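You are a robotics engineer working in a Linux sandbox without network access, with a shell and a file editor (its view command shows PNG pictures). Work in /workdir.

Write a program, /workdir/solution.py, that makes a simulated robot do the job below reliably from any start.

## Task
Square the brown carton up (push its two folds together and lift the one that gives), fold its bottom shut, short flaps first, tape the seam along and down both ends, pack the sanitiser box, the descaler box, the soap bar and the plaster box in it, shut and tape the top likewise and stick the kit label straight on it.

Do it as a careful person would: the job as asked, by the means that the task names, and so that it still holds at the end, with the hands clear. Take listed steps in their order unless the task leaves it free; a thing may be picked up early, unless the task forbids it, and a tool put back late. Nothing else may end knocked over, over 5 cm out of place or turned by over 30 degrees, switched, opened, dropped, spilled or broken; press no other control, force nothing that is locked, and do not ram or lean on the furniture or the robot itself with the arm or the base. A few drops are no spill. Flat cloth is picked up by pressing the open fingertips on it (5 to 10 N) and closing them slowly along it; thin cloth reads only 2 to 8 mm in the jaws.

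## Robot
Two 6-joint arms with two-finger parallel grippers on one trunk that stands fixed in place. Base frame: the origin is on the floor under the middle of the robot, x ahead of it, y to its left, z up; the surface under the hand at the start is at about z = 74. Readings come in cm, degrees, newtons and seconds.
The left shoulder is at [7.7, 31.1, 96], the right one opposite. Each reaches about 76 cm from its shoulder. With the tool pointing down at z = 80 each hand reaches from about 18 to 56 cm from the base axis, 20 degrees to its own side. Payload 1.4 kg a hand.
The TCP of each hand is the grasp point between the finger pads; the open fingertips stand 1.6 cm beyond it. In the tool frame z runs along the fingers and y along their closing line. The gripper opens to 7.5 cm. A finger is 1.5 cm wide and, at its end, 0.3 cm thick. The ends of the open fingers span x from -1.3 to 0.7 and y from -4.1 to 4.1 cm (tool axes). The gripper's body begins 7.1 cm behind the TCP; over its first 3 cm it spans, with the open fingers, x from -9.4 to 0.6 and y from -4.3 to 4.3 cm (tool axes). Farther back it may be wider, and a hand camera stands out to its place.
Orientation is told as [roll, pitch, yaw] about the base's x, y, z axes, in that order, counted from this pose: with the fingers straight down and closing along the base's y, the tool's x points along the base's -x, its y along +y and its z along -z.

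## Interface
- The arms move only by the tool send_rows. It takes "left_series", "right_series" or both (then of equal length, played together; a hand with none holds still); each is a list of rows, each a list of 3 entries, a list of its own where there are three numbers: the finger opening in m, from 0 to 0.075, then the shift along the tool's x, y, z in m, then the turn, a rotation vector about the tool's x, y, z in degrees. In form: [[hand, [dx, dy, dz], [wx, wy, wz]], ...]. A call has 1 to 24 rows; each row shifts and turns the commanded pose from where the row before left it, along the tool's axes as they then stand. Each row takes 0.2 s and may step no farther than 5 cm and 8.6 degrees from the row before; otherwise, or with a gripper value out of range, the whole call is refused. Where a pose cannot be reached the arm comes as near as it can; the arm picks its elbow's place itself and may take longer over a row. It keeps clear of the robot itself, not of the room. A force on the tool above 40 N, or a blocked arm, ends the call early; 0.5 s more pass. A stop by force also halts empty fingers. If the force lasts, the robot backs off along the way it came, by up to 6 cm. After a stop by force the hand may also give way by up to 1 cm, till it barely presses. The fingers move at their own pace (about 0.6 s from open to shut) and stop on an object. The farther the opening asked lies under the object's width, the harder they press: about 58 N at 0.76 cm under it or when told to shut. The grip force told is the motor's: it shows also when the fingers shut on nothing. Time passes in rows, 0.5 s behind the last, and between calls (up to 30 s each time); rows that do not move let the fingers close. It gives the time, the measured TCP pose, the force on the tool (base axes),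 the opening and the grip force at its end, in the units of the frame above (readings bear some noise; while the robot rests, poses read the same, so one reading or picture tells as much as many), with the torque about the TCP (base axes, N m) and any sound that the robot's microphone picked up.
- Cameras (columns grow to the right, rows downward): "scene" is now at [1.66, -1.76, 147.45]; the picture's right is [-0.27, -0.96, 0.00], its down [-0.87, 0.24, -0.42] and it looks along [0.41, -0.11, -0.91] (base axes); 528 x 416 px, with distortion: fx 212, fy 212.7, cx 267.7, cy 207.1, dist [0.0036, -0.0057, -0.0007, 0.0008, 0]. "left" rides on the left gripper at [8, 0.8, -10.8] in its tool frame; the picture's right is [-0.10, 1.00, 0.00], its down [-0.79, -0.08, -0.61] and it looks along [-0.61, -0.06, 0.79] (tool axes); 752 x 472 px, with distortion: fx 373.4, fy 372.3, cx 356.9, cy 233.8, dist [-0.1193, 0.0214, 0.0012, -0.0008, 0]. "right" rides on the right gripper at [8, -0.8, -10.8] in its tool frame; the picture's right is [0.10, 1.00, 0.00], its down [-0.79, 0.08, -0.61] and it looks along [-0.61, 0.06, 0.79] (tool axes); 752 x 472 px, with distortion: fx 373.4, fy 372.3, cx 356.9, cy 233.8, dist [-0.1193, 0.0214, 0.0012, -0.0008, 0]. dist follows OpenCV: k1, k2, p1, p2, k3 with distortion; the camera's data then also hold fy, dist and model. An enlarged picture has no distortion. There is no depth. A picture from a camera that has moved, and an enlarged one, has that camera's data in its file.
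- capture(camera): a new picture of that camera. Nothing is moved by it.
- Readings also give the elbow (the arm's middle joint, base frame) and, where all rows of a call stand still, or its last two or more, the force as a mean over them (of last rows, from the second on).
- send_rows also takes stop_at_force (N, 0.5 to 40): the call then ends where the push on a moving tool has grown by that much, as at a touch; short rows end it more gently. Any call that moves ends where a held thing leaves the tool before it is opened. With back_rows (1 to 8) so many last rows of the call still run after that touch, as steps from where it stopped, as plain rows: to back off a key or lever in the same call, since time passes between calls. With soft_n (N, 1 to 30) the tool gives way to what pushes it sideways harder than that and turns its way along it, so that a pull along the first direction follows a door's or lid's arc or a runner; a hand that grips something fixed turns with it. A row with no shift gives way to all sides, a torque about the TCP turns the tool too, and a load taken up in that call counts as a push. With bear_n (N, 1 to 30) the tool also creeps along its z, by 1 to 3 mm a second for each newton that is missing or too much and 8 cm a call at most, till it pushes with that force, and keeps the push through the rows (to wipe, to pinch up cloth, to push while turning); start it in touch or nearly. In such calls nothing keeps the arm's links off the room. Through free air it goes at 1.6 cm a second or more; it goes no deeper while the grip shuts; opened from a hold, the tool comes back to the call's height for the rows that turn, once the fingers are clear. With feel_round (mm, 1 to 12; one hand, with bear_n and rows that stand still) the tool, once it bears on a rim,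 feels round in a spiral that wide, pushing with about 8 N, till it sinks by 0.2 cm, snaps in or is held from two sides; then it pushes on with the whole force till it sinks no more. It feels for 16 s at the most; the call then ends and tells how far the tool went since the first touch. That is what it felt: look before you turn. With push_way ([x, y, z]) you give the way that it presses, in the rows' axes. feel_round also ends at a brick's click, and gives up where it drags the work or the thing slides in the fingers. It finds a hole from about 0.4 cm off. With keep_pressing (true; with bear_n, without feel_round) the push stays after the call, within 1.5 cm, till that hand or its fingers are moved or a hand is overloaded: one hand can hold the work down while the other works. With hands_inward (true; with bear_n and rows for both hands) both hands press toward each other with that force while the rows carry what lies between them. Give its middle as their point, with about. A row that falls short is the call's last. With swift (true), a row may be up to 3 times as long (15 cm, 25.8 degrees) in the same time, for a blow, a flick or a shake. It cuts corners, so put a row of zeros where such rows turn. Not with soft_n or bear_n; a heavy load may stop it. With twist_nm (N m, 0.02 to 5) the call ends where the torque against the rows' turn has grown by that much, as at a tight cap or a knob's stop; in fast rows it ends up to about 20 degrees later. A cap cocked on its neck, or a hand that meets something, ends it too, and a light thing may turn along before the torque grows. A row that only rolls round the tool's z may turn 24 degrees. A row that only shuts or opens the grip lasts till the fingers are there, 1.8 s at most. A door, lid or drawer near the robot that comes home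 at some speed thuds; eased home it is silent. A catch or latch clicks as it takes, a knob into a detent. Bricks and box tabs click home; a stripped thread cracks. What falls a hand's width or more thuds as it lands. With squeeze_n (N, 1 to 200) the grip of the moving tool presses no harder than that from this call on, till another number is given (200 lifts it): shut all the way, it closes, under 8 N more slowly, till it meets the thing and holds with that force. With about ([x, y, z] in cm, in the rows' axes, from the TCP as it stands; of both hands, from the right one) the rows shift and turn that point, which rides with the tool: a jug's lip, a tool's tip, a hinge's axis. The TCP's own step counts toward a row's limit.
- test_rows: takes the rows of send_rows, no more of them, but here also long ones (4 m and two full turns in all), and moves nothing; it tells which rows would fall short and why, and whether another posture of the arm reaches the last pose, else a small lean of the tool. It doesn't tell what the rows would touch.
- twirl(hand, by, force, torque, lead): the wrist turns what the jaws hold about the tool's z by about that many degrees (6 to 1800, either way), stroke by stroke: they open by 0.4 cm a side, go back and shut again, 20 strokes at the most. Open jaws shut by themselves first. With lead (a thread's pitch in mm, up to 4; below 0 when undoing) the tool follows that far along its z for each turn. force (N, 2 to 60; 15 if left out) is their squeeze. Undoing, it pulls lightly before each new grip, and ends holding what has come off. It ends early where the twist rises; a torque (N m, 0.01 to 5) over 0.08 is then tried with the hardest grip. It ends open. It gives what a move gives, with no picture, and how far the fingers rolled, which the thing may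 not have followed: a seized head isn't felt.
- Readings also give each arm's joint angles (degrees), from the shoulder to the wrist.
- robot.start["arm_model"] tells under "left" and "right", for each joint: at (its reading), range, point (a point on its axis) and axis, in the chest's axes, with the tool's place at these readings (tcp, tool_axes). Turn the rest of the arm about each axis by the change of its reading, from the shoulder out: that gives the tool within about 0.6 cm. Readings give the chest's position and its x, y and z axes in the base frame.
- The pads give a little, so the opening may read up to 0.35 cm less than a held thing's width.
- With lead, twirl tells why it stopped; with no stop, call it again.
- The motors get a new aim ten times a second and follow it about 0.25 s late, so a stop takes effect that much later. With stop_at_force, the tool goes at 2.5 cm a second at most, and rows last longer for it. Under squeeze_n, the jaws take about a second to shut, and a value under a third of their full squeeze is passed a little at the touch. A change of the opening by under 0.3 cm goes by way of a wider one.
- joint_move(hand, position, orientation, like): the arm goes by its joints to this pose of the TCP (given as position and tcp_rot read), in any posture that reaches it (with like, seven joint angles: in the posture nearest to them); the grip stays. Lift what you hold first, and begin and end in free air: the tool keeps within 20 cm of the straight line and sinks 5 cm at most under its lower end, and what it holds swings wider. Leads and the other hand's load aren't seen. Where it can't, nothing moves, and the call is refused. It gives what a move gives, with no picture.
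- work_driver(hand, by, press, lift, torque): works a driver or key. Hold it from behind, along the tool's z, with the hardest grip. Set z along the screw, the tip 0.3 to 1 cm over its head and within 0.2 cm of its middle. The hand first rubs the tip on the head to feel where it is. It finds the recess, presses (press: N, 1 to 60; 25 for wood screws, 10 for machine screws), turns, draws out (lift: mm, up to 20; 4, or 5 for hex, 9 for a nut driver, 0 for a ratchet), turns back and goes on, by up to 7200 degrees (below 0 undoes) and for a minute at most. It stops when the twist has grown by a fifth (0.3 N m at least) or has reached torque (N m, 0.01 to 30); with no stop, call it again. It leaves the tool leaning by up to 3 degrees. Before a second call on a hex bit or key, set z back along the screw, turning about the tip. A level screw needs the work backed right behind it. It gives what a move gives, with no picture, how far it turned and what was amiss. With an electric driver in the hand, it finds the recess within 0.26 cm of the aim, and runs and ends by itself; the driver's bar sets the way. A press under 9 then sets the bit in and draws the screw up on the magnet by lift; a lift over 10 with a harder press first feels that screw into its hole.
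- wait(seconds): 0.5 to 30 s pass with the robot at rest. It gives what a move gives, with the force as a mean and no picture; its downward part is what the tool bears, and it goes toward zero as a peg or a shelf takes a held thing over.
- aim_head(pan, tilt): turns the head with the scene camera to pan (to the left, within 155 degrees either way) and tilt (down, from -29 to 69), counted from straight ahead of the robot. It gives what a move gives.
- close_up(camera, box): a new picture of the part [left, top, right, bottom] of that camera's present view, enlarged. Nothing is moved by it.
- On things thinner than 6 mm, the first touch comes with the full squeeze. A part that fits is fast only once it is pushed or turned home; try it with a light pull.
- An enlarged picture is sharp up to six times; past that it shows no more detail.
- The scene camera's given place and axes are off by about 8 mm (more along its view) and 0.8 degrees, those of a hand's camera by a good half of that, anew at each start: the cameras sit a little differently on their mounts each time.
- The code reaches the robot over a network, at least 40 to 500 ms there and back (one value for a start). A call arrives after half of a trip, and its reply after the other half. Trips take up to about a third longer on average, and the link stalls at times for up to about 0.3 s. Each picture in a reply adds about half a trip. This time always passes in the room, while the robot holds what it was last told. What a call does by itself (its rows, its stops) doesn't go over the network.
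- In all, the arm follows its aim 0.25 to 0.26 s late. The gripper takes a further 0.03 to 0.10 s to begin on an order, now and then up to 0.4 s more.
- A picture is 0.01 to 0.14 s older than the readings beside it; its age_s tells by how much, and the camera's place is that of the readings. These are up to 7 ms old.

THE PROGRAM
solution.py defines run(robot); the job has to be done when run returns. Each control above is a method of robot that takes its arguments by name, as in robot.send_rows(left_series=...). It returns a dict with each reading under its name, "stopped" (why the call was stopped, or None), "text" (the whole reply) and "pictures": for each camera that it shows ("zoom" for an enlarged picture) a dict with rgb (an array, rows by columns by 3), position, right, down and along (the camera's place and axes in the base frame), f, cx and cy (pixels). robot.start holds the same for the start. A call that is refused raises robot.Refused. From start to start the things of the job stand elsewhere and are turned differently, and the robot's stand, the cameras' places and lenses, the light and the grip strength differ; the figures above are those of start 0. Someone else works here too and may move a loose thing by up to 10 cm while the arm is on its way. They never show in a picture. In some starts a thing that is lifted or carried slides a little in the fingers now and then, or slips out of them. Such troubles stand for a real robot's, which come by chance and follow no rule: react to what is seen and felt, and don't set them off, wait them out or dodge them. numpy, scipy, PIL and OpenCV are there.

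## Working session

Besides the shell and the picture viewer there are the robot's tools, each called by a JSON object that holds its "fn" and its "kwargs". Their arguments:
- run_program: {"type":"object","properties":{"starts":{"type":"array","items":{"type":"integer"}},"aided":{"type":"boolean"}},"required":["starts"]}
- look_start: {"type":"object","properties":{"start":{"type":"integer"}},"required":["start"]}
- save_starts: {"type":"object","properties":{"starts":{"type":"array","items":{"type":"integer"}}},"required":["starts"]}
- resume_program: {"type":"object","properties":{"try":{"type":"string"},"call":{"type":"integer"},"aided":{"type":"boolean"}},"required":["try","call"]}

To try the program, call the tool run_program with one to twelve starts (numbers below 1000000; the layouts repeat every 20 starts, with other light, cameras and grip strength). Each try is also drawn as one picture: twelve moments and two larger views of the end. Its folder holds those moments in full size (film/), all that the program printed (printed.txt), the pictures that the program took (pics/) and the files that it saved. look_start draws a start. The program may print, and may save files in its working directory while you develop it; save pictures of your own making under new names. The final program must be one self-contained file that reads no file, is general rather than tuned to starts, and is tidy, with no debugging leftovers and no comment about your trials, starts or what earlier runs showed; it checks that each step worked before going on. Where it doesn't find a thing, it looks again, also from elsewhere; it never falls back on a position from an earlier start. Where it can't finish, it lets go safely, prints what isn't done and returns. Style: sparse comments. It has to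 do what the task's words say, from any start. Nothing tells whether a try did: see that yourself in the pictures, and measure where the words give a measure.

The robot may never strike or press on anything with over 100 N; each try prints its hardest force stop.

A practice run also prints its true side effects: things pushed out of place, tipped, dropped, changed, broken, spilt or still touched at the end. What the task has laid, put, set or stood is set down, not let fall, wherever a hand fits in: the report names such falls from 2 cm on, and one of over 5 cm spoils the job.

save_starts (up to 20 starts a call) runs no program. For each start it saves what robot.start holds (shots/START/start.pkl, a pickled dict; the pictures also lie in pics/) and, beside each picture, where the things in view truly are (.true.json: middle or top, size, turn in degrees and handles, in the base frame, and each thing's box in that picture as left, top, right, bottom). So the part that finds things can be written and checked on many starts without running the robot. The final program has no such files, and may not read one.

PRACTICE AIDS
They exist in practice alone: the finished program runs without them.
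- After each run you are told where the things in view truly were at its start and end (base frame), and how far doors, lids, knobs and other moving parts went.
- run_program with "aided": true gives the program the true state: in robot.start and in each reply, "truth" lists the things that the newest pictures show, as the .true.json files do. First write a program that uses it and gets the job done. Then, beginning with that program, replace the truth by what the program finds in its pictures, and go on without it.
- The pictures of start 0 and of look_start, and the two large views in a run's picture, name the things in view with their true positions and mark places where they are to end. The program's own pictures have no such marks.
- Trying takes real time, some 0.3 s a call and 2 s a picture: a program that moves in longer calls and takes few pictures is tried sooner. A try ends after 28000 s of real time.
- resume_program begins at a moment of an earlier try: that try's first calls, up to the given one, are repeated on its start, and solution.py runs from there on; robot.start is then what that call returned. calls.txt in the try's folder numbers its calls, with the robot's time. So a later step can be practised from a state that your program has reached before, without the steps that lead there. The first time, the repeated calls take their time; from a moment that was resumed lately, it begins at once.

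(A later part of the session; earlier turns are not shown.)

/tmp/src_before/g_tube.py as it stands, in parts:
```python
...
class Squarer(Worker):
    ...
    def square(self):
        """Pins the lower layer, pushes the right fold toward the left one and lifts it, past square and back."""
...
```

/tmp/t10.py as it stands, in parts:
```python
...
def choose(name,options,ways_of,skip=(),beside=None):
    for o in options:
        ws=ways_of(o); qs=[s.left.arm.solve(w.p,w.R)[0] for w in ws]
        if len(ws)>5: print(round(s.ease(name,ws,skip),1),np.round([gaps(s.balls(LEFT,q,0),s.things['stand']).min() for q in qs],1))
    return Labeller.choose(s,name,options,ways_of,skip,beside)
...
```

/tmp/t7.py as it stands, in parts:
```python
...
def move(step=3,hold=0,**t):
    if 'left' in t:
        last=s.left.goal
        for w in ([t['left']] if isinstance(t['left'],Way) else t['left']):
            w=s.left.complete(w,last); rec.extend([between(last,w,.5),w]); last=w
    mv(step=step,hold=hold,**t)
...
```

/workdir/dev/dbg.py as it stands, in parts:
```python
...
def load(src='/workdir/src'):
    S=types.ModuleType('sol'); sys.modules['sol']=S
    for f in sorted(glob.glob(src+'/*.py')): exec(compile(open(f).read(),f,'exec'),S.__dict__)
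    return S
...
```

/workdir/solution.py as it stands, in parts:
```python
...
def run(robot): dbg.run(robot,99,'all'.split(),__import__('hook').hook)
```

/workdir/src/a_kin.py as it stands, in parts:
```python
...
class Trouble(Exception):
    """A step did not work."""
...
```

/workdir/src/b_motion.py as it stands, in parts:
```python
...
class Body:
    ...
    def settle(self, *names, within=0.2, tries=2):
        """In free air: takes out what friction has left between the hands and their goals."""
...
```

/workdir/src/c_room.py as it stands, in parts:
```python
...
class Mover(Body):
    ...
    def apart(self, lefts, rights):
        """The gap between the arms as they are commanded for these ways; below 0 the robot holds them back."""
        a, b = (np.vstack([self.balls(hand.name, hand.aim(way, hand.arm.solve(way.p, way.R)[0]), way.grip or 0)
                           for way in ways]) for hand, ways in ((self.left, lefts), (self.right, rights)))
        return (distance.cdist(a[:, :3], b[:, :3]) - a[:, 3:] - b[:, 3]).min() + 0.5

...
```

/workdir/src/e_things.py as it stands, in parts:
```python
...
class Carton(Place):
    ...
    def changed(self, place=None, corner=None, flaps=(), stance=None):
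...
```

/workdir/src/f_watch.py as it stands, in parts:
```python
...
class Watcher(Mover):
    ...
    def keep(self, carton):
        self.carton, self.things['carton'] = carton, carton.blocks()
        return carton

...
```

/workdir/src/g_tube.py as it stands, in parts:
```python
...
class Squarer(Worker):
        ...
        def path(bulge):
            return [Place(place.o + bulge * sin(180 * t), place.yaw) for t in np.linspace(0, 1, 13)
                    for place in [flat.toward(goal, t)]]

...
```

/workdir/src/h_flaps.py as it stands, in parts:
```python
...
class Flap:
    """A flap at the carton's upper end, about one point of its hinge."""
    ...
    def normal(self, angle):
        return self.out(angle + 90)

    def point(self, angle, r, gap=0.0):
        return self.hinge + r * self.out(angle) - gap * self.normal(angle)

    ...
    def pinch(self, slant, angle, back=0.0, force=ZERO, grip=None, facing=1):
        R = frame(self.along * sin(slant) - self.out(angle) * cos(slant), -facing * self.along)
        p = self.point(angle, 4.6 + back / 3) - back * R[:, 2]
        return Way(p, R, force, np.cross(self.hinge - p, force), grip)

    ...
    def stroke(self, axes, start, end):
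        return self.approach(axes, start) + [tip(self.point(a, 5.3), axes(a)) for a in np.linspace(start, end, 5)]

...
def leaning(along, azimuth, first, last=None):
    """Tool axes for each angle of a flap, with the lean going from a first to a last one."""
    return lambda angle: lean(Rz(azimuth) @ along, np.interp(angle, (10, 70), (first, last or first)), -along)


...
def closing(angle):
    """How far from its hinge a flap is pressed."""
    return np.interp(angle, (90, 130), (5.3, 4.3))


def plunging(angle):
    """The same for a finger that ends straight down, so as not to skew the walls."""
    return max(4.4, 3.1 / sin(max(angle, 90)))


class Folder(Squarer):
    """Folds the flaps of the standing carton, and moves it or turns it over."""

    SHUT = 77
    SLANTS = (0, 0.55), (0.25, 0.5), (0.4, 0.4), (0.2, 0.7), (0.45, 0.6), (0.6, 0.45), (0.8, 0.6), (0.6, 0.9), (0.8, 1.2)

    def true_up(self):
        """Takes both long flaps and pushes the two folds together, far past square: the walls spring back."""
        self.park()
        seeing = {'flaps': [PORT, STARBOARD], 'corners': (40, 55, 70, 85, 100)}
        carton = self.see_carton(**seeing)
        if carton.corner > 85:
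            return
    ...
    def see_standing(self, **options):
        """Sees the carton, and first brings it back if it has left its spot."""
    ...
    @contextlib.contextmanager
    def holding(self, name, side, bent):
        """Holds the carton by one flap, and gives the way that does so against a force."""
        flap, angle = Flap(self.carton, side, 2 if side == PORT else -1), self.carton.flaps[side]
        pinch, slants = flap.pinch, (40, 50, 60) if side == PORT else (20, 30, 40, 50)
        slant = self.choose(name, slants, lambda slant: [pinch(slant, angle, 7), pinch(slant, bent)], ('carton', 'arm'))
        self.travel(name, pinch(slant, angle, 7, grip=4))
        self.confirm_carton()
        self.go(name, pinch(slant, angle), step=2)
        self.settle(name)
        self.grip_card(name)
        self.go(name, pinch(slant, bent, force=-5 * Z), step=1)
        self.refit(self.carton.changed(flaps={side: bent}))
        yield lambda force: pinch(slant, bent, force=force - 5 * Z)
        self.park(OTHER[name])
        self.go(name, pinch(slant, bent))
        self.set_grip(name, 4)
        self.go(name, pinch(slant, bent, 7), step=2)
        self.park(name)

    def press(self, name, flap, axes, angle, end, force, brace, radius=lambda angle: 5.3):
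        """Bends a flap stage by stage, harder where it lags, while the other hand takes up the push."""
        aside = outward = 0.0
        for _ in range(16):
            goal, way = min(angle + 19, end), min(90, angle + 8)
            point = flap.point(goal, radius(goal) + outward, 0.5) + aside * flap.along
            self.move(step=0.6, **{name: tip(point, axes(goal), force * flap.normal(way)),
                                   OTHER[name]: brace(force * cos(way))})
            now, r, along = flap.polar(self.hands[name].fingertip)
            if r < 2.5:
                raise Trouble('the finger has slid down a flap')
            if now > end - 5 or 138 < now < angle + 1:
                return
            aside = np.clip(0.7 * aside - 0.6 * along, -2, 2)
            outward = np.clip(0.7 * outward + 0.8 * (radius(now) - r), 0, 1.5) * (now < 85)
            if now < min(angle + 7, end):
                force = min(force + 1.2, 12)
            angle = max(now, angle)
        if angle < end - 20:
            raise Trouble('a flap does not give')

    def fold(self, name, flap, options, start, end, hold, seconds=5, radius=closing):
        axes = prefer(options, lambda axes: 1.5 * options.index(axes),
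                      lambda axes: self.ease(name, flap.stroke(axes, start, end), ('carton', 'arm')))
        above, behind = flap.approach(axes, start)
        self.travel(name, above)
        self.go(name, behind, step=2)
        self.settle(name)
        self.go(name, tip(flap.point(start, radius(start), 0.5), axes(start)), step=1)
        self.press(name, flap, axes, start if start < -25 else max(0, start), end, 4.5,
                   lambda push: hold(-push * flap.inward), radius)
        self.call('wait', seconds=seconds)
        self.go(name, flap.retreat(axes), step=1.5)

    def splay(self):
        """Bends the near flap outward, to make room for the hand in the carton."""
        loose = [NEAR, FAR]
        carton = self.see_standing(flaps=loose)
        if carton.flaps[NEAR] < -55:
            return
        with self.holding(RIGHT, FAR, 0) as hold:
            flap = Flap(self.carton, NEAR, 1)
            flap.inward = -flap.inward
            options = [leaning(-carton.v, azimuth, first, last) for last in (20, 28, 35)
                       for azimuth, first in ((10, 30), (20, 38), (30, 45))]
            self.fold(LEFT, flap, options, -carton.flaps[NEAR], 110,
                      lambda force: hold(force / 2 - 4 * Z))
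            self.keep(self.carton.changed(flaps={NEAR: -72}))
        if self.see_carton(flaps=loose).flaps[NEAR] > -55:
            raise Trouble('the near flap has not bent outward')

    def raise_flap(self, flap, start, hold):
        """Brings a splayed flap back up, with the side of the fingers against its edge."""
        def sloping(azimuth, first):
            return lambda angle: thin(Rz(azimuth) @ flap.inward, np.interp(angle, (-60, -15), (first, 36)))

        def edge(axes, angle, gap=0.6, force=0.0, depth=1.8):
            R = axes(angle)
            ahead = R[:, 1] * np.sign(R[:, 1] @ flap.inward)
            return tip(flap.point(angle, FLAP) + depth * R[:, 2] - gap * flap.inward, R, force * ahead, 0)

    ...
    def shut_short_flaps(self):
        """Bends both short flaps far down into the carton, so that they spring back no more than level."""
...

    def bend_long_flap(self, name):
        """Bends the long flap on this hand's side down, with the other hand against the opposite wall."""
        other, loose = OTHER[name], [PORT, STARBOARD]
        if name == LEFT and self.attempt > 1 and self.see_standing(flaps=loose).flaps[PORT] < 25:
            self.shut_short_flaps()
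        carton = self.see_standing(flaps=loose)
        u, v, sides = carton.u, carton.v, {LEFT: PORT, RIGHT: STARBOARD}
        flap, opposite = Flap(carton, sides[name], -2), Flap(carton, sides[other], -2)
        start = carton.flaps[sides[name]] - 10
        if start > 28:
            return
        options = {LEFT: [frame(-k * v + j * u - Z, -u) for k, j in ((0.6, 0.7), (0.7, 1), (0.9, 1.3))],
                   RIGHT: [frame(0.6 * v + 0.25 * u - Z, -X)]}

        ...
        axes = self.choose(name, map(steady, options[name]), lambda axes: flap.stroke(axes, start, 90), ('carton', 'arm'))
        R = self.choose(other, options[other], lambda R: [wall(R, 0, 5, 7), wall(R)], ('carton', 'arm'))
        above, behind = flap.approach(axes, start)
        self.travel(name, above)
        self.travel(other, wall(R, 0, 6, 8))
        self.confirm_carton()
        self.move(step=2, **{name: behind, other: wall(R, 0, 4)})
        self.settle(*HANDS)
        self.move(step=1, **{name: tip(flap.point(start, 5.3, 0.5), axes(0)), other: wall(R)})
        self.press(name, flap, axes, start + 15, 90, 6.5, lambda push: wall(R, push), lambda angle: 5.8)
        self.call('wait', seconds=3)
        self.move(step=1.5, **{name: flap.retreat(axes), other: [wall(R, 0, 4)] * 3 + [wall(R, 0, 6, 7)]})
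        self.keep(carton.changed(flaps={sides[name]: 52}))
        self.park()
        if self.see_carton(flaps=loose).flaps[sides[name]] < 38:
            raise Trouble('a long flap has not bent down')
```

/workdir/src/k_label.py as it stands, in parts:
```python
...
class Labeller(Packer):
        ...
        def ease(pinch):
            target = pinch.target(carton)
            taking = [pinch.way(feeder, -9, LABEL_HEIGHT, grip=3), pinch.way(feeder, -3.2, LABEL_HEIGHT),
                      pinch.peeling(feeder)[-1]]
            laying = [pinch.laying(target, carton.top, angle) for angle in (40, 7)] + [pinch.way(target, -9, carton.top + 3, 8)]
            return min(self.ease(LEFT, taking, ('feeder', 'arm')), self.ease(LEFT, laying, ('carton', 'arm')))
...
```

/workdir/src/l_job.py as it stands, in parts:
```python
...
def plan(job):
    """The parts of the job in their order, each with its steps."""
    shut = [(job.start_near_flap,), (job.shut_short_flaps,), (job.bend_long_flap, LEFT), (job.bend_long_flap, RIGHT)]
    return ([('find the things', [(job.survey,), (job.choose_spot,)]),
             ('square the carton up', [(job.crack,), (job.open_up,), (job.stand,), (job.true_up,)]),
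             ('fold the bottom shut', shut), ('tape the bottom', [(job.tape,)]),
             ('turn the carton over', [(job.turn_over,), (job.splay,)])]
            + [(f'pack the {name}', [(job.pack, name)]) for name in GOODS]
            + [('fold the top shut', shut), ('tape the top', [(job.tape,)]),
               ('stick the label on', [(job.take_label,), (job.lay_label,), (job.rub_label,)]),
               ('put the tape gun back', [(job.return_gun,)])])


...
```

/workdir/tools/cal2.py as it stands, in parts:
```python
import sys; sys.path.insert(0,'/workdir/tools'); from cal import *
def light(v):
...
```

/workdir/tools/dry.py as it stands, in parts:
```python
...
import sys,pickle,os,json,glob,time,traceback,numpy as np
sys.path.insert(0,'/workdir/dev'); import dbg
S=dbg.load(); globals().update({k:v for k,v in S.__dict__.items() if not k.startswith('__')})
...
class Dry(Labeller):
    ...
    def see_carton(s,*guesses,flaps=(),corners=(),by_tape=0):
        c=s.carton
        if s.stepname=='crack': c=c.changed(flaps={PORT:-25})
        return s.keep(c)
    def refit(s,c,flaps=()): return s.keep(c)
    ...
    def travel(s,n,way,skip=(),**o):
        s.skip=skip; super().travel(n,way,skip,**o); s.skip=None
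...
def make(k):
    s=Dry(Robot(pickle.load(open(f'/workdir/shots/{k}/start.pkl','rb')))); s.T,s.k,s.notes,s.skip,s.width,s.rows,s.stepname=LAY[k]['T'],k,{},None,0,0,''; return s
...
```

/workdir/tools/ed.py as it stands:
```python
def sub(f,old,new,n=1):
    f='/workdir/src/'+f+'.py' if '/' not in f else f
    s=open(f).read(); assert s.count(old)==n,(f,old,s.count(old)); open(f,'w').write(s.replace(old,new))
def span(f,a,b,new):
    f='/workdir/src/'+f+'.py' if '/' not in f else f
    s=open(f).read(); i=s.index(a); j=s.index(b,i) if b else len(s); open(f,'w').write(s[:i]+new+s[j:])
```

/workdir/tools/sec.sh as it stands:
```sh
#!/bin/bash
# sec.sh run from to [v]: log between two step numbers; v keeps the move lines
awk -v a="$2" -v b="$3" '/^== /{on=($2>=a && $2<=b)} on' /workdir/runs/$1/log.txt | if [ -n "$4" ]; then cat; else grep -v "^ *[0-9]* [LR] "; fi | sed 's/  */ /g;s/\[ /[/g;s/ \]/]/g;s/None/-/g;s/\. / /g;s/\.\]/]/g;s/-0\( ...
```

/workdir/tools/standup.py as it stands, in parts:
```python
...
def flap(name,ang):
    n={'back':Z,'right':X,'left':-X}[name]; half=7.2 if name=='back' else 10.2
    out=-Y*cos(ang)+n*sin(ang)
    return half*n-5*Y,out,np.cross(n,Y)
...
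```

```bash
cd /workdir; tools/sec.sh 115_start55 18 18 v | cut -c1-170 | head -24;  for s in 46 48 50 52 53 54 55 56 58 59; do tools/sec.sh 115_start$s 7 7 | grep -E "press|refit|see" | cut -c1-130 | sed "s/^/$s/" | tail -4; done
```

```text
== 18 shut_short_flaps call 693 t 1431
 see#110 upr [45 -18 -31 93 90 0 2 0] m=0.95 err [-0.4 -0.1 0] -0.1 87.3 [86, -1, -1, 1]
 696 L [-3.7 7.2 21.7] err [-0.2 -0.1 -0.4] [0 0 0] F [-2 2 -1] o 4.0 ld 0.9 rtf=86 bw=93 rw=87 bbf=90 lw=87 fbf=90 C[44.7 -17.5 79.3] -31 up[0 0 1]
 698 L [1.6 7.2 14.9] err [-0.4 0.1 -0.6] [1 1 0] F [-4 3 0] o 4.0 ld 1.0 bw=93 rtf=86 lw=87 bbf=90 lbf=90 rw=87 C[44.7 -17.6 79.3] -31 up[0 0 1]
 699 L [1.6 7.2 14.9] err [0.4 -0.1 0.4] [-1 -1 0] F [-2 3 1] o 4.0 ld 0.6 bw=93 rtf=86 lw=87 bbf=90 lbf=90 rw=87 C[44.7 -17.6 79.3] -31 up[0 0 1]
 700 L [1.6 7.2 14.9] err [-0.4 0.1 -0.8] [1 1 0] F [-1 0 1] o 4.0 ld 1.8 bw=93 rtf=86 lw=87 bbf=90 lbf=90 rw=87 C[44.7 -17.6 79.3] -31 up[0 0 1]
 701 L [1.6 7.2 14.9] err [-0.5 0 -0.9] [1 1 0] F [-2 2 1] o 0.27 ld 1.7 bw=93 rtf=86 lw=87 bbf=90 lbf=90 rw=87 C[44.8 -17.4 79.3] -30 up[0 0 1]
 703 L [1.6 8.4 14.7] err [-0.5 0.4 -1] [2 0 0] F [2 -2 6] o 0.27 ld 3.4 btf=-9 bw=93 rtf=86 bbf=90 lw=87 lbf=90 rw=87 C[45.2 -17.1 79.7] -30 up[0 0.1 1]
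 refit#112 upr [46 -17 -29 93 90 -15 2 0] m=0.95 err [-0.7 0.3 0.4] -2.1 87.3 [86, -9, -1, 1]
 705 R [-4.2 0.3 18.4] err [0.1 0.1 -0.4] [0 0 0] F [-2 -2 -2] o 0.02 ld 0.6 btf=-10 rtf=86 bw=93 rw=87 bbf=90 lw=87 lbf=90 C[45.2 -17.1 79.6] -29 up[0 0.1 1]
 706 R [-7.4 0.1 16.6] err [-0.3 -0.2 -0.3] [-1 1 0] F [2 0 1] o 0.02 ld 0.7 btf=-10 rtf=86 bw=93 rw=87 bbf=90 lw=87 rbf=90 C[45.2 -17.1 79.6] -29 up[0 0 1]
 707 R [-7.4 0.1 16.6] err [0.2 0.1 -0.1] [0 0 0] F [-1 0 -2] o 0.02 ld 1.6 btf=-10 rtf=86 bw=93 rw=87 bbf=90 lw=87 rbf=90 C[45.2 -17.1 79.6] -29 up[0 0 1]
 708 R [-7.4 0.1 16.6] err [0 0 0.3] [0 0 0] F [1 0 -1] o 0.02 ld 0.9 btf=-10 rtf=86 bw=93 rw=87 bbf=90 lw=87 rbf=90 C[45.2 -17.1 79.6] -29 up[0 0 1]
 709 right SHORT: row 2 (row 2: the arm would meet the other arm; short by 1.0 cm and 0.0 degrees)
 710 right SHORT: row 1 (row 1: the arm would meet the other arm; short by 0.9 cm and 0.0 degrees)
 710 R [-7 0.1 13.9] err [-0.4 0 1.6] [0 0 0] F [0 0 1] o 0.02 ld 2.6 btf=-10 rtf=86 bw=93 rw=87 bbf=90 lw=87 rbf=90 C[45.2 -17.1 79.7] -29 up[0 0 1]
 711 right SHORT: row 1 (row 1: the arm would meet the other arm; short by 0.6 cm and 0.0 degrees)
 712 R [-6.3 0.2 12.6] err [-0.5 -0.1 1.5] [0 0 0] F [0 0 1] o 0.02 ld 3.4 btf=-10 rtf=86 bw=93 rw=87 rbf=90 bbf=90 lw=87 C[45.2 -17.1 79.7] -29 up[0 0 1]
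 712 L [1.6 7.7 14.7] err [-0.5 0.3 -1] [1 0 0] F [4 -3 5] o 0.27 ld 4.6
 STOP 713 stopped in row 2 (left hand): the arm was blocked (arm near the other arm); the commanded 
 713 R [-6.3 0.2 12.6] err [-0.5 -0.1 1.5] [0 0 0] F [0 0 0] o 0.02 ld 0.0 btf=-10 rtf=86 bw=93 rw=87 rbf=90 bbf=90 lw=87 C[45.2 -17.1 79.7] -29 up[0 0 1]
 713 L [1.6 7.7 14.7] err [-0.4 0.3 -0.8] [1 0 0] F [0 0 1] o 0.27 ld 0.0
 press r 59 r 4.7 side -0.0 lean 15 f 0.0 [-0.7 0.3 0.4] -1.6 87.3 [86, -10, -1, 1]
!! shut short flaps, try 1: a move was stopped: stopped in row 2 (left hand): the arm was blocked (arm near the other arm); the commanded pose is now the measured one
46 refit#49 inv [44 -18 -24 89 85 -30 0 -2] m=0.94 err [-0.6 -0.1 0.3] -0.6 87.2 [86, -26, -1, -1]
46 press r 146 r 7.1 side -0.1 lean 16 f 4.5 [-1.1 -0.3 0] -1.1 85.9 [138, -29, -1, -1]
46 press r 145 r 5.8 side -0.2 lean 21 f 5.7 [-0.2 -0.4 0] -1.1 92.6 [86, -30, 147, -1]
46 see#50 inv [44 -18 -23 89 82 -19 90 -2] m=0.93 err [-0.2 -0.3 -0.1] 0.2 89.2 [86, -, 89, -1]
48 refit#49 inv [43 -18 -23 90 85 -30 0 -2] m=0.95 err [-0.3 0.1 0.1] -0.3 88.9 [84, -28, -2, -1]
48 press r 146 r 6.9 side -0.0 lean 16 f 4.5 [-1.1 -0.1 -0.1] -1.5 85.9 [138, -30, -1, -1]
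48 press r 144 r 6.0 side -0.2 lean 21 f 4.5 [-0.2 -0.1 -0.1] -1.5 93.5 [84, -30, 148, -1]
48 see#50 inv [43 -18 -22 89 82 -21 89 -2] m=0.94 err [-0.1 -0.1 -0.1] -0.5 89.7 [84, -, 89, -1]
50 refit#49 inv [43 -19 -22 89 82 -30 1 0] m=0.97 err [-0.3 0 0] 0.0 88.3 [85, -28, -1, -1]
50 press r 149 r 6.8 side -0.0 lean 16 f 4.5 [-0.9 0 -0.1] -0.7 85.5 [143, -30, -1, -1]
50 press r 145 r 6.7 side -0.1 lean 20 f 6.9 [-0.3 -0.2 0] -1.5 92.6 [87, -30, 149, -1]
50 see#50 inv [43 -19 -21 89 85 -20 90 0] m=0.95 err [-0.2 0 -0.1] 0.3 89.0 [87, -, 90, -1]
52 refit#49 inv [39 -26 -28 90 82 -30 0 -1] m=0.97 err [-0.4 0 0.1] -0.1 88.7 [85, -27, -1, 0]
52 press r 146 r 7.1 side -0.1 lean 17 f 5.7 [-1 -0.1 -0.1] -1.4 85.9 [138, -29, -1, 0]
52 press r 143 r 6.2 side -0.2 lean 20 f 5.7 [-0.3 -0.2 -0.1] -1.4 93.0 [85, -30, 145, 0]
52 see#50 inv [38 -26 -28 90 85 -20 89 -1] m=0.96 err [-0.3 -0.2 -0.1] -0.3 89.6 [85, -22, 88, 0]
53 refit#49 inv [45 -22 -23 89 88 -30 1 -2] m=0.95 err [-0.5 0 0.1] -0.2 87.2 [85, -28, -1, -1]
53 press r 144 r 7.1 side -0.1 lean 17 f 4.5 [-1 -0.1 -0.1] -1.4 86.0 [137, -30, -1, -1]
53 press r 146 r 6.7 side -0.2 lean 20 f 8.1 [-0.3 -0.1 -0.1] -2.2 93.1 [85, -31, 149, -1]
53 see#50 inv [45 -22 -25 90 88 -22 91 -2] m=0.93 err [-0.3 -0.1 -0.1] 0.2 90.1 [85, -24, 90, -1]
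54 refit#49 inv [40 -20 -25 89 88 -30 0 0] m=0.95 err [-0.4 0 0.1] 0.2 89.3 [86, -27, -1, -1]
54 press r 147 r 6.8 side 0.0 lean 16 f 4.5 [-1 0 -0.1] -0.6 85.8 [140, -29, -1, -1]
54 press r 142 r 5.9 side -0.2 lean 21 f 5.7 [-0.3 0 0] -0.6 92.6 [86, -29, 145, -1]
54 see#50 inv [40 -20 -23 89 85 -18 89 0] m=0.97 err [-0.3 0 -0.1] -0.3 88.9 [85, -18, 88, -1]
55 refit#51 inv [44 -18 -22 89 88 -30 0 -2] m=0.98 err [-0.5 0 0.2] -0.8 88.1 [86, -26, -1, -1]
55 press r 146 r 7.1 side -0.1 lean 17 f 4.5 [-1.1 -0.2 0] -2.1 85.9 [138, -29, -1, -1]
55 press r 146 r 6.5 side -0.2 lean 21 f 5.7 [-0.3 -0.2 0] -1.3 92.6 [86, -29, 148, -1]
55 see#52 inv [43 -18 -21 89 88 -18 90 -2] m=0.95 err [-0.3 -0.1 -0.1] -0.1 89.2 [86, -, 89, -1]
56 refit#49 inv [43 -22 -25 89 82 -30 0 0] m=0.95 err [-0.4 0.1 0.1] -0.4 88.6 [85, -29, -1, -1]
56 press r 146 r 7.0 side -0.0 lean 17 f 4.5 [-1 0 -0.1] -0.9 85.9 [139, -30, -1, -1]
56 press r 145 r 6.3 side -0.2 lean 21 f 5.7 [-0.7 -0.3 -0.1] -1.6 92.2 [85, -30, 151, -1]
56 see#50 inv [42 -22 -26 90 82 -24 91 0] m=0.97 err [-0.3 0.1 -0.1] -0.0 90.3 [85, -24, 91, -1]
58 refit#51 inv [44 -18 -21 90 85 -30 1 -2] m=0.94 err [-0.7 0 0.4] -1.3 88.3 [84, -23, 0, -1]
58 press r 147 r 7.0 side -0.1 lean 16 f 4.5 [-1.3 -0.3 0.2] -1.5 85.9 [139, -26, 0, -1]
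58 press r 145 r 5.7 side -0.0 lean 21 f 5.7 [-0.7 -0.4 0.1] -2.1 93.4 [84, -27, 152, -1]
58 see#52 inv [44 -18 -21 89 85 -20 92 -2] m=0.97 err [-0.3 -0.1 -0.1] 0.2 89.3 [84, -, 92, -1]
59 refit#56 inv [44 -19 -24 90 88 -30 2 -1] m=0.98 err [-0.5 0 0.2] -0.6 88.5 [86, -27, 0, -1]
59 press r 145 r 6.9 side -0.0 lean 17 f 4.5 [-1.1 -0.2 0] -1.4 85.9 [138, -29, 0, -1]
59 press r 144 r 5.9 side -0.0 lean 21 f 4.5 [-0.7 -0.5 0] -1.9 92.6 [86, -30, 150, -1]
59 see#57 inv [43 -19 -23 89 85 -19 92 -1] m=0.97 err [-0.3 -0.1 -0.1] -0.0 89.4 [85, -, 91, -1]
```

```bash
cd /workdir; cat tools/dry.py | head -70; cat > /tmp/ap.py <<'E'
import sys; sys.path.insert(0,'/workdir/tools'); sys.path.insert(0,'/workdir/dev')
from dry import *
import pickle
def state(run,i):
    for key,(k,n,d) in pickle.load(open(f'/workdir/runs/{run}/states.pkl','rb')).items():
        if k==i: return d
for st in 55,54,46,52,53:
  for i,bents in (7,[-30]),(17,[-10,0]):
    s=make(st); s.__dict__.update(state(f'115_start{st}',i)); c=s.carton.changed(s.spot); u=c.u; s.keep(c.changed(flaps={0:85}))
    far=Flap(c,FAR)
    for bent in bents:
      for shift in (2,-2,-5):
        if i==7 and shift!=2: continue
        port=Flap(c,PORT,shift); out=[]
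        for slant in (40,50,60):
            hold=port.pinch(slant,bent,force=-5*Z+3*u)
            e=s.ease(LEFT,[port.pinch(slant,0,7),hold],('carton','arm'))
            r=[]
            for sl,az in ((30, 0), (38, 8), (45, 12), (52, 15)):
                axes=leaning(u,az,sl,24); ways=[tip(far.point(a,closing(a),.5),axes(a),5*far.normal(min(90,a)),0) for a in (0,30,60,90,120,150)]
                r.append((round(s.apart([hold],ways),1),round(s.ease(RIGHT,far.stroke(axes,-10,150),('carton','arm')))))
            out.append(f'{slant}:e{e:.0f} '+' '.join(f'{a}/{b}' for a,b in r[::3]))
        print(st,i,bent,shift,' | '.join(out))
E
python /tmp/ap.py
```

```text
# dry.py starts... : runs the whole plan with ideal arms and true places; prints tight spots
import sys,pickle,os,json,glob,time,traceback,numpy as np
sys.path.insert(0,'/workdir/dev'); import dbg
S=dbg.load(); globals().update({k:v for k,v in S.__dict__.items() if not k.startswith('__')})
LAY=pickle.load(open('/workdir/dev/layouts.pkl','rb')); LAST=int(os.environ.get('LAST',99)); FIRST=int(os.environ.get('FIRST',0))
class Robot:
    Refused=RuntimeError
    def __init__(s,st): s.start=st
    def send_rows(s,left_series=None,right_series=None,**k):
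        for g,d,w in (left_series or [])+(right_series or []): assert norm(d)<=.05 and norm(w)<=8.6 and 0<=g<=.075,(g,d,w)
        return dict(text='',stopped=None)
    def __getattr__(s,n): return lambda **k:dict(text='')
points=Grasp.points
S.find_paper=lambda v,g,*a:g; S.find_label=lambda v:None
class Dry(Labeller):
    def look(s,*a): pass
    def survey(s):
        T=s.T; s.move(**{n:h.swing(s.PARK[n]) for n,h in s.hands.items()})
        y=T['C']['yaw']; s.keep(Carton(LYING,(*(vec(*T['C']['centre'])+7.17*Rz(y)@X)[:2],y,3.5,0,0,0,0)))
        g=T['red tape gun']; s.home=s.keep_gun(Place(g['handles'][0],g['yaw'])); l=T['kit label']; s.label=Place(l['centre'],l['yaw']+90); s.see_label()
        s.board=[s.keep_good(Good(n,T[n]['centre'],T[n]['yaw'],BOARD)) for n in GOODS]
        L=LAY[s.k]; s.edge=Place(*L['edge']); s.things['wall']=[Place((60,s.gun.o[1]-27),-90).block((0,30),(-80,80),(0,120))]
        lf=Place(*L['leaflet']); ax=lf.R@Ry(22); s.things['leaflet']=[Block(lf.o+ax@vec(5,0,15),ax,vec(5,22.5,16))]
    def seek(s,what,find,half,last=None,views=()): return last
    def see_carton(s,*guesses,flaps=(),corners=(),by_tape=0):
        c=s.carton
        if s.stepname=='crack': c=c.changed(flaps={PORT:-25})
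        return s.keep(c)
    def refit(s,c,flaps=()): return s.keep(c)
    def confirm(s,*a,**k): pass
    def grip_card(s,*n): s.move(hold=3,**{k:s.hands[k].goal._replace(grip=0) for k in n})
    def touch(s,n,way,force=6): s.move(**{n:raised(way,1.2)}); return True
    def confirm_carton(s): pass
    def sight_gun(s): return TAPING
    def seam_taped(s): s.attempt=3; return True
    def peek(s,n): pass
    def packed(s,n): return n not in s.things
    def take_good(s,n,good,*g): s.width=good.size[1]; super().take_good(n,good,*g)
    def take_gun(s,*a): s.width=2.17; super().take_gun(*a)
    def travel(s,n,way,skip=(),**o):
        s.skip=skip; super().travel(n,way,skip,**o); s.skip=None
    def play(s,plans,**o):
        super().play(plans,**o); s.rows+=len(next(iter(plans.values())))
        N=len(next(iter(plans.values()))); by=[f.name for f in traceback.extract_stack() if '/src/' in f.filename and f.name not in('move','go','play','insist','set_grip','both','roll')][-1:]
        def cb(n,i):
            h=s.hands[n]; w,c=plans[n][i][:2] if n in plans else (h.goal,h.command); b=s.balls(n,h.arm.solve(*c)[0],w.grip); return b[:len(b)-len(s.loads[n])] if 0 else np.delete(b,np.s_[45:45+len(s.loads[n])],0)
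        for i in {*range(0,N,2),N-1}:
            a,b=cb(LEFT,i),cb(RIGHT,i); g=(distance.cdist(a[:,:3],b[:,:3])-a[:,3:]-b[:,3]).min()
            for what,v in ('ARM',g),('BODY',gaps(np.vstack([a,b]),s.things['stand']).min()):
                key=(s.stepname,by[0] if by and by[0]!=s.stepname else '','',what)
                if v<(1 if what=='ARM' else 0): s.notes[key]=min(v,s.notes.get(key,99))
        for n,pl in plans.items():
            h=s.hands[n]; w=pl[-1][0]; h.p,h.R=w.p,w.R; h.q=h.arm.solve(w.p,w.R)[0]; h.opening=max(w.grip,s.width if w.grip==0 and (len(s.loads[n]) or any(f.name.startswith("take") for f in traceback.extract_stack(limit=5)) or h.opening>1 and sys._getframe(2).f_code.co_name.startswith(('take','go'))) else 0)
            if any(f.name=='roll' for f in traceback.extract_stack(limit=6)) and s.carton.local(points(TAPING,h,GUN_ROLLER))[0]<-11.5: h.p=h.p-Z
            if n==RIGHT and any(f.name=='roll' for f in traceback.extract_stack(limit=6)) and s.carton.local(points(TAPING,h,GUN_ROLLER))[2]>s.carton.top+1 and w.force@s.carton.u<-1: h.p=h.p-2*s.carton.u
            qs,rooms=zip(*[h.arm.solve(e[0].p,e[0].R) for e in pl]); by=[f.name for f in traceback.extract_stack() if '/src/' in f.filename and f.name not in('move','go','play','insist','set_grip','both','roll')][-2:] or ['']
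            def note(what,v): key=(s.stepname,'/'.join(b for b in by if b!=s.stepname),n[0],what); s.notes[key]=min(v,s.notes.get(key,99))
            if min(rooms)<1: note('room',min(rooms))
            keys=[k for k,b in s.things.items() for _ in b]+['arm']; g=s.clearance(n,qs,max(w.grip,h.opening))
            for k,v in zip(keys,g):
                trav=s.skip is not None and k not in s.skip
                if k not in('stand','arm') and v<((1 if k=='carton' else .5) if trav else -9 if k in('carton','table') or by[-1].startswith(('take','put','stick')) and k not in('wall','leaflet') else .3): note(k,v)
        return True
def make(k):
    s=Dry(Robot(pickle.load(open(f'/workdir/shots/{k}/start.pkl','rb')))); s.T,s.k,s.notes,s.skip,s.width,s.rows,s.stepname=LAY[k]['T'],k,{},None,0,0,''; return s
def one(k):
    s=make(k); t0=time.time(); slides=[]; miss=0
    rel=[]; pg=s.put_good; s.put_good=lambda n,g,*a:(rel.append(f'{n[0]}{a[1]}:{g.o[0]:.0f},{g.o[1]:.0f}'),pg(n,g,*a))
    sl=s.slide; s.slide=lambda g:(slides.append((g.o[:2].round().tolist(),g.yaw)),sl(g))
    for i,step in enumerate([x for _,p in plan(s) for x in p][:LAST+1]):Traceback (most recent call last):
  File "/tmp/ap.py", line 9, in <module>
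    s=make(st); s.__dict__.update(state(f'115_start{st}',i)); c=s.carton.changed(s.spot); u=c.u; s.keep(c.changed(flaps={0:85}))
  File "/workdir/tools/dry.py", line 65, in make
    s=Dry(Robot(pickle.load(open(f'/workdir/shots/{k}/start.pkl','rb')))); s.T,s.k,s.notes,s.skip,s.width,s.rows,s.stepname=LAY[k]['T'],k,{},None,0,0,''; return s
                            ~~~~^^^^^^^^^^^^^^^^^^^^^^^^^^^^^^^^^^^^^^
FileNotFoundError: [Errno 2] No such file or directory: '/workdir/shots/55/start.pkl'
```

```bash
cd /workdir; cat >> tools/dry.py <<'E'
def state(run,i):
    s=make(int(run.split('start')[1])%20)
    for key,(k,n,d) in pickle.load(open(f'/workdir/runs/{run}/states.pkl','rb')).items():
        if k==i: s.__dict__.update(d); return s
E
tail -12 tools/dry.py | cut -c1-150; sed -i '/^def state/,/if k==i: return d/d; s/s=make(st); s.__dict__.update(state(f.115_start{st}.,i));/s=state(f"115_start{st}",i);/' /tmp/ap.py; python /tmp/ap.py
```

```text
        s.stepname=step[0].__name__; s.attempt=1
        if i==FIRST: s.notes={}
        try: step[0](*step[1:])
        except Trouble as t: print(k,'TROUBLE',i,s.stepname,t,[f.name for f in traceback.extract_tb(t.__traceback__)][1:-2]); break
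    print(k,'spot',s.spot.o[:2],round(s.spot.yaw),'slides',len(slides),s.pinch and tuple(s.pinch),*rel,f'{time.time()-t0:.0f}s',*(['guessed',miss] if 
    if s.notes: print('    ','; '.join(f"{' '.join(filter(None,key))} {v:.1f}" for key,v in s.notes.items()))
if __name__=='__main__':
    for k in sys.argv[1:]: one(int(k))
def state(run,i):
    s=make(int(run.split('start')[1])%20)
    for key,(k,n,d) in pickle.load(open(f'/workdir/runs/{run}/states.pkl','rb')).items():
        if k==i: s.__dict__.update(d); return s
55 7 -30 2 40:e-1 5.9/8 7.1/14 | 50:e14 6.2/8 7.2/14 | 60:e14 6.5/8 7.5/14
55 17 -10 2 40:e14 0.7/14 2.9/14 | 50:e14 2.0/14 3.7/14 | 60:e14 3.0/14 4.2/14
55 17 -10 -2 40:e14 2.8/14 4.8/14 | 50:e14 3.8/14 5.2/14 | 60:e14 4.1/14 5.1/14
55 17 -10 -5 40:e14 4.0/14 5.6/14 | 50:e14 4.5/14 5.7/14 | 60:e14 4.8/14 6.0/14
55 17 0 2 40:e11 -1.6/14 0.3/14 | 50:e14 -0.5/14 1.3/14 | 60:e14 0.6/14 2.0/14
55 17 0 -2 40:e14 0.1/14 2.1/14 | 50:e14 1.5/14 3.2/14 | 60:e14 2.0/14 3.3/14
55 17 0 -5 40:e14 1.8/14 3.4/14 | 50:e14 2.1/14 3.7/14 | 60:e14 2.4/14 3.8/14
54 7 -30 2 40:e2 6.1/14 7.2/14 | 50:e14 6.4/14 7.4/14 | 60:e14 6.7/14 7.8/14
54 17 -10 2 40:e14 0.8/14 3.0/14 | 50:e14 2.2/14 3.8/14 | 60:e14 3.1/14 4.3/14
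54 17 -10 -2 40:e14 2.9/14 4.9/14 | 50:e14 3.9/14 5.4/14 | 60:e14 4.3/14 5.3/14
54 17 -10 -5 40:e14 4.2/14 5.7/14 | 50:e14 4.6/14 5.8/14 | 60:e14 5.0/14 6.1/14
54 17 0 2 40:e14 -1.4/14 0.5/14 | 50:e14 -0.4/14 1.4/14 | 60:e14 0.7/14 2.1/14
54 17 0 -2 40:e14 0.2/14 2.2/14 | 50:e14 1.7/14 3.3/14 | 60:e14 2.1/14 3.5/14
54 17 0 -5 40:e14 1.9/14 3.4/14 | 50:e14 2.3/14 3.7/14 | 60:e14 2.5/14 3.8/14
46 7 -30 2 40:e-2 5.6/9 6.7/14 | 50:e14 5.8/9 6.9/14 | 60:e14 6.1/9 7.2/14
46 17 -10 2 40:e14 0.7/14 2.9/14 | 50:e14 2.1/14 3.7/14 | 60:e14 3.1/14 4.2/14
46 17 -10 -2 40:e14 2.8/14 4.8/14 | 50:e14 3.8/14 5.2/14 | 60:e14 4.2/14 5.1/14
46 17 -10 -5 40:e14 4.0/14 5.6/14 | 50:e14 4.5/14 5.7/14 | 60:e14 4.9/14 6.0/14
46 17 0 2 40:e12 -1.5/14 0.3/14 | 50:e14 -0.5/14 1.3/14 | 60:e14 0.6/14 2.0/14
46 17 0 -2 40:e14 0.1/14 2.1/14 | 50:e14 1.5/14 3.2/14 | 60:e14 2.0/14 3.4/14
46 17 0 -5 40:e14 1.8/14 3.4/14 | 50:e14 2.1/14 3.7/14 | 60:e14 2.4/14 3.8/14
52 7 -30 2 40:e-61 5.9/14 7.0/14 | 50:e9 6.1/14 7.2/14 | 60:e14 6.6/14 7.6/14
52 17 -10 2 40:e4 1.5/14 3.7/14 | 50:e14 2.7/14 3.9/14 | 60:e14 3.4/14 4.4/14
52 17 -10 -2 40:e14 3.1/14 4.9/14 | 50:e14 4.2/14 5.3/14 | 60:e14 4.4/14 5.3/14
52 17 -10 -5 40:e14 4.4/14 5.7/14 | 50:e14 4.7/14 5.9/14 | 60:e14 5.0/14 6.2/14
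52 17 0 2 40:e1 -0.7/14 1.1/14 | 50:e14 -0.1/14 1.5/14 | 60:e14 1.0/14 2.0/14
52 17 0 -2 40:e14 0.4/14 2.3/14 | 50:e14 2.0/14 3.3/14 | 60:e14 2.2/14 3.5/14
52 17 0 -5 40:e14 2.2/14 3.5/14 | 50:e14 2.3/14 3.9/14 | 60:e14 2.6/14 3.8/14
53 7 -30 2 40:e-63 5.8/6 6.9/14 | 50:e8 6.0/6 7.1/14 | 60:e14 6.4/6 7.4/14
53 17 -10 2 40:e2 1.2/14 3.3/14 | 50:e14 2.5/14 3.8/14 | 60:e14 3.2/14 4.3/14
53 17 -10 -2 40:e14 3.0/14 4.9/14 | 50:e14 4.1/14 5.2/14 | 60:e14 4.3/14 5.1/14
53 17 -10 -5 40:e14 4.3/14 5.7/14 | 50:e14 4.6/14 5.8/14 | 60:e14 5.0/14 6.1/14
53 17 0 2 40:e-2 -1.1/14 0.8/14 | 50:e14 -0.3/14 1.4/14 | 60:e14 0.9/14 2.0/14
53 17 0 -2 40:e12 0.3/14 2.3/14 | 50:e14 1.8/14 3.1/14 | 60:e14 2.0/14 3.4/14
53 17 0 -5 40:e14 2.1/14 3.4/14 | 50:e14 2.1/14 3.8/14 | 60:e14 2.4/14 3.8/14
```

```bash
cd /workdir; PYTHONPATH=tools python - <<'E'
from ed import *
span('h_flaps','def plunging(angle):','class Folder','')
sub('h_flaps',"    SHUT = 77\n","")
sub('h_flaps','''        flap, angle = Flap(self.carton, side, 2 if side == PORT else -1), self.carton.flaps[side]
        pinch, slants = flap.pinch, (40, 50, 60) if side == PORT else (20, 30, 40, 50)
''','''        angle, down = self.carton.flaps[side], -Z * (5 if self.carton.stance == INVERTED else 7)
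        pinch, slants = Flap(self.carton, side, shift).pinch, (60, 50, 40) if side == PORT else (20, 30, 40, 50)
''')
sub('h_flaps','def holding(self, name, side, bent):','def holding(self, name, side, shift=-1, bent=0):')
sub('h_flaps','pinch(slant, bent, force=-5 * Z)','pinch(slant, bent, force=down)')
sub('h_flaps','force=force - 5 * Z)','force=force + down)')
sub('h_flaps','self.holding(RIGHT, FAR, 0)','self.holding(RIGHT, FAR)',2)
sub('h_flaps','lambda force: hold(force / 2 - 4 * Z))','lambda force: hold(force / 2 - 2 * Z))')
sub('h_flaps','''            self.fold(LEFT, flap, options, -carton.flaps[NEAR], 110,
                      lambda''','''            self.fold(LEFT, flap, options, -carton.flaps[NEAR], 110, lambda''')
sub('h_flaps','hold, seconds=5, radius=closing):','hold, seconds=5):')
sub('h_flaps','flap.point(start, radius(start), 0.5)','flap.point(start, 5.3, 0.5)')
sub('h_flaps','lambda push: hold(-push * flap.inward), radius)','lambda push: hold(-push * flap.inward), closing)')
sub('h_flaps','brace, radius=lambda angle: 5.3):','brace, radius):')
span('h_flaps','        def edge(axes, angle, gap=0.6','    def bend_long_flap','''        def edge(axes, angle, gap=0.6, force=0.0, depth=2.2):
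            R = axes(angle)
            return tip(flap.point(angle, FLAP) + depth * R[:, 2] - gap * flap.inward, R, force * flap.inward, 0)
        axes = self.choose(LEFT, [sloping(azimuth, first) for first in (32, 26, 21) for azimuth in (-12, -25)],
                           lambda axes: [edge(axes, start, 3, 0, -3), edge(axes, start, 2.8)] + flap.stroke(axes, -15, 55),
                           ('carton', 'arm'))
        self.travel(LEFT, edge(axes, start, 3, 0, -3))
        self.move(left=edge(axes, start, 2.8), step=2)
        self.settle(LEFT)
        self.move(left=[edge(axes, start + t * (-22 - start), 0.6, 2 * t, 2.4 + 0.4 * t) for t in np.linspace(0, 1, 5)],
                  right=hold(-2 * flap.inward), step=0.7)
        self.press(LEFT, flap, axes, -22, 55, 3.5, lambda push: hold(-push * flap.inward), lambda angle: 4.7)
        self.move(left=[tip(flap.point(*at), axes(0)) for at in ((45, 5.3, 1), (20, 5.5, 2), (10, 8.5, 3))], step=1.5)
        self.refit(self.carton.changed(flaps={NEAR: 10}), [NEAR])

    def shut_near_flap(self):
        """Bends it far down into the carton, so that it springs back to level; from then on it keeps the walls square."""
        loose = [NEAR, PORT, FAR]
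        carton = self.see_standing(flaps=loose)
        if carton.flaps[NEAR] > (65 if self.attempt == 1 else 80):
            return
        with self.holding(RIGHT, FAR) as hold:
            if carton.flaps[NEAR] < -25:
                self.raise_flap(Flap(self.carton, NEAR, 1), carton.flaps[NEAR], hold)
            # The fingers' slanted side must lean clear of the flap's edge.
            angle = self.carton.flaps[NEAR]
            options = [leaning(carton.u, azimuth, max(last, 52 - max(0, angle)), last)
                       for azimuth, last in ((-15, 32), (-15, 36), (-15, 40), (-25, 45))]
            self.fold(LEFT, Flap(self.carton, NEAR), options, angle - 5, 130, hold)
            self.keep(self.carton.changed(flaps={NEAR: 85}))
        if self.see_carton(flaps=loose).flaps[NEAR] < 65:
            raise Trouble('the near flap stands too high')

    def shut_far_flap(self):
        loose = [PORT, FAR]
        carton = self.see_standing(flaps=loose)
        if carton.flaps[FAR] > 83:
            return
        with self.holding(LEFT, PORT, *((2, -30) if carton.stance == INVERTED else (-3, -17))) as hold:
            options = [leaning(carton.u, azimuth, slant, 24) for slant, azimuth in ((30, 0), (38, 8), (45, 12), (52, 15))]
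            self.fold(RIGHT, Flap(self.carton, FAR), options, carton.flaps[FAR] - 10, 150, hold, 8)
            self.keep(self.carton.changed(flaps={FAR: 88}))
        if self.see_carton(flaps=loose).flaps[FAR] < 77:
            raise Trouble('the far flap stands too high')

''')
sub('h_flaps','            self.shut_short_flaps()\n','            self.shut_near_flap()\n            self.shut_far_flap()\n')
E
sed -i 's/start_near_flap/shut_near_flap/g; s/shut_short_flaps/shut_far_flap/g' src/l_job.py; grep -n "start_near\|shut_short\|SHUT" src/*.py tools/*.py dev/hook.py dev/dbg.py; cat src/l_job.py src/j_pack.py
```

```text
# ---------------------------------------------------------------- the job

def plan(job):
    """The parts of the job in their order, each with its steps."""
    shut = [(job.shut_near_flap,), (job.shut_far_flap,), (job.bend_long_flap, LEFT), (job.bend_long_flap, RIGHT)]
    return ([('find the things', [(job.survey,), (job.choose_spot,)]),
             ('square the carton up', [(job.crack,), (job.open_up,), (job.stand,), (job.true_up,)]),
             ('fold the bottom shut', shut), ('tape the bottom', [(job.tape,)]),
             ('turn the carton over', [(job.turn_over,), (job.splay,)])]
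            + [(f'pack the {name}', [(job.pack, name)]) for name in GOODS]
            + [('fold the top shut', shut), ('tape the top', [(job.tape,)]),
               ('stick the label on', [(job.take_label,), (job.lay_label,), (job.rub_label,)]),
               ('put the tape gun back', [(job.return_gun,)])])


def run(robot):
    job = Labeller(robot)
    parts = plan(job)
    try:
        while parts:
            for step in parts[0][1]:
                job.insist(*step)
            del parts[0]
        print('The carton is packed, taped and labelled.')
    except Trouble as trouble:
        with contextlib.suppress(Trouble):
            job.insist(job.return_gun, tries=1)
            del parts[-1]
        print(f"Stopped: {trouble}. Not done: {', '.join(words for words, _ in parts)}.")


# ---------------------------------------------------------------- packing

def on_good(good, shift, slant, up=0.0, grip=None):
    return Way(good(shift, 0, good.floor + good.size[2] - 0.2 + up), lean(good.u, slant, -good.u), grip=grip)


class Packer(Taper):
    """Packs the goods two by two."""

    SLOTS = {'sanitiser box': (2.2, 1), 'descaler box': (2.6, -1), 'soap bar': (-5.9, -1), 'plaster box': (-6.1, 1)}

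    def packing_grasp(self, good):
        """Each box is held at the end that will be nearer to the carton's middle."""
        return (1.5 - good.size[0] / 2, 10) if self.SLOTS[good.name][0] > 0 else (good.size[0] / 2 - 1.7, 6)

    def good_ease(self, name, good, *grasp):
        return self.ease(name, [on_good(good, *grasp, up, 7) for up in (0, 7)], ('table', 'arm', good.name))

    def ends(self, good):
        return [Good(good.name, good.o, good.yaw + turn, good.floor) for turn in (0, 180)]

    def take_good(self, name, good, *grasp):
        hand = self.hands[name]
        self.travel(name, on_good(good, *grasp, 7, 7), hold=1)
        self.confirm(name, lambda view: find_good(view, good.name, good.floor), good, vec(9, 9, 0), close=True)
        self.go(name, on_good(good, *grasp, 3), step=2)
        self.settle(name)
        self.go(name, on_good(good, *grasp), step=1)
        self.settle(name)
        self.set_grip(name, 0, squeeze_n=20)
        self.go(name, on_good(good, *grasp), hold=2)
        if abs(hand.opening - good.size[1] + 0.1) > 0.5:
            raise Trouble(f'the {good.name} is not in the jaws')
        way = on_good(good, *grasp)
        self.loads[name] = np.array([np.r_[(good.middle + a * good.u - way.p) @ way.R, 2.6] for a in (-2, 2)])
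        del self.things[good.name]
        self.rescue = lambda: self.put_good(name, good, *grasp)
        self.go(name, on_good(good, *grasp, 7), step=2)

    def put_good(self, name, good, *grasp):
        if self.hands[name].opening > 3:
            self.travel(name, on_good(good, *grasp, 7))
            self.go(name, on_good(good, *grasp, 2), step=2)
            self.settle(name)
            self.go(name, on_good(good, *grasp, -0.2), step=1, hold=1)
            self.set_grip(name, 7)
            self.go(name, on_good(good, *grasp, 7))
        self.rescue, self.loads[name] = None, self.loads[name][:0]
        self.keep_good(good)
        self.park(name)

    def packable(self, good):
        return max(self.good_ease(RIGHT, end, *self.packing_grasp(end)) for end in self.ends(good))

    def plan_relay(self, good):
        """How a hand best sets a box down nearer to where the right one can take it for packing."""
        def free(place):
            outline = place.outline((-4.5, 4.5), (-4.2, 4.2), 0.5)
            return min(self.room(outline, (good.name,)), self.inside(outline), 3)
        table = [Good(good.name, (x, y), yaw, 0) for x in range(22, 48, 3) for y in range(-46, 12, 3)
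                 for yaw in range(-60, 91, 30)]
        places = [(min(4 * gap, self.packable(place)), place) for place in table for gap in [free(place)] if gap > 0.5]
        places += [(self.packable(place), place) for old in self.board if self.gap(old.middle) > 4
                   for place in [Good(good.name, old.o, old.yaw, BOARD)]]
        # A place from which a second move is needed is worth little, and the more the nearer it is to the right hand.
        places = sorted(((min(worth, 9) - 0.04 * norm(place.o - good.o) if worth > 2 else
                          2 - 0.1 * norm(place.o - self.right.arm.base), place) for worth, place in places),
                        key=lambda pair: -pair[0])
        best = (-np.inf, None)
        for name in HANDS:
            grasps = [(min(9, self.good_ease(name, end, 0, slant)) - 0.04 * abs(slant), end, slant)
                      for slant in range(-40, 41, 10) for end in self.ends(good)]
            for taking, end, slant in sorted(grasps, key=lambda grasp: -grasp[0])[:3]:
                for worth, place in places:
                    if taking < 0 or min(taking, worth) <= best[0]:
                        break
                    for turned in self.ends(place):
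                        putting = self.good_ease(name, turned, 0, slant)
                        if putting > 1 and min(taking, worth, putting) > best[0]:
                            best = (min(taking, worth, putting), (name, end, turned, slant))
        return best

    def bring_near(self, name):
        """Moves a box, and first another one that is in its way, until the right hand can pack it."""
        def distance_of(good):
            return norm(good.o - self.right.arm.base)
        for _ in range(5):
            good = self.see_good(name, self.goods[name].floor)
            ease = self.packable(good)
            worth, relay = self.plan_relay(good) if ease < 4 else (ease, None)
            if ease > 1 and worth < ease + 2:
                return good
            if not relay or worth < 0 and distance_of(relay[2]) > distance_of(good) - 3:
                others = [other for other in self.goods.values() if other.name in self.things and other.floor]
                nearest = min(others, key=distance_of, default=good)
                relay = self.plan_relay(self.see_good(nearest.name, nearest.floor))[1]
            if not relay:
                break
            hand, end, place, slant = relay
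            self.take_good(hand, end, 0, slant)
            self.put_good(hand, place, 0, slant)
        raise Trouble(f'the {name} cannot be brought in reach')

    def packed(self, name):
        """Whether a box shows in the carton."""
        carton = self.carton
        view = self.look(carton.middle, vec(13, 13, 5))
        mouth = view.cover([cuboid(carton(0, 0, carton.rim), carton.R, vec(9.7, 6.7, 0))])
        return any(area > 6 for area, _ in view.blobs(view.tint(GOODS[name][0]) * mouth, TABLE + 3, 2.6))

    def pack(self, name):
        carton = self.see_standing()
        if self.attempt > 1 and self.packed(name):
            self.things.pop(name, None)
            return
        good = self.bring_near(name)
        shift, slant = self.packing_grasp(good)
        good = max(self.ends(good), key=lambda end: self.good_ease(RIGHT, end, shift, slant))
        a, row = self.SLOTS[name]
        entry = min(a, -2.5 - shift)

        def inside(a, aside, up):
            box = Good(name, carton(a, 3.1 * row * aside), carton.yaw, 0.8 + 0.4 * aside + up)
            way, tilt = on_good(box, shift, slant), rot((13 if a > 0 else 12) * row * aside * carton.u)
            return Way(box.middle + tilt @ (way.p - box.middle), tilt @ way.R)
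        self.take_good(RIGHT, good, shift, slant)
        self.travel(RIGHT, inside(entry, 0, 20))
        self.confirm_carton()
        self.move(right=inside(entry, 0, 17), step=2)
        self.settle(RIGHT)
        self.move(right=[inside(entry, 0, 7), inside(entry, 1, 4.3)], step=1)
        self.settle(RIGHT)
        self.move(right=[inside(entry, 1, 1), inside(a, 1, 1)], step=1, hold=1)
        self.move(right=inside(a, 1, -0.3), step=0.7, hold=1)
        self.rescue, self.loads[RIGHT] = None, self.loads[RIGHT][:0]
        self.set_grip(RIGHT, good.size[1] + 1.2)
        self.move(right=[inside(a, 1, 4.3), inside(entry, 0, 7)], step=1)
        self.move(right=inside(entry, 0, 19), step=2)
        self.park()
        self.see_carton()
        if not self.packed(name):
            raise Trouble(f'the {name} does not show in the carton')
```

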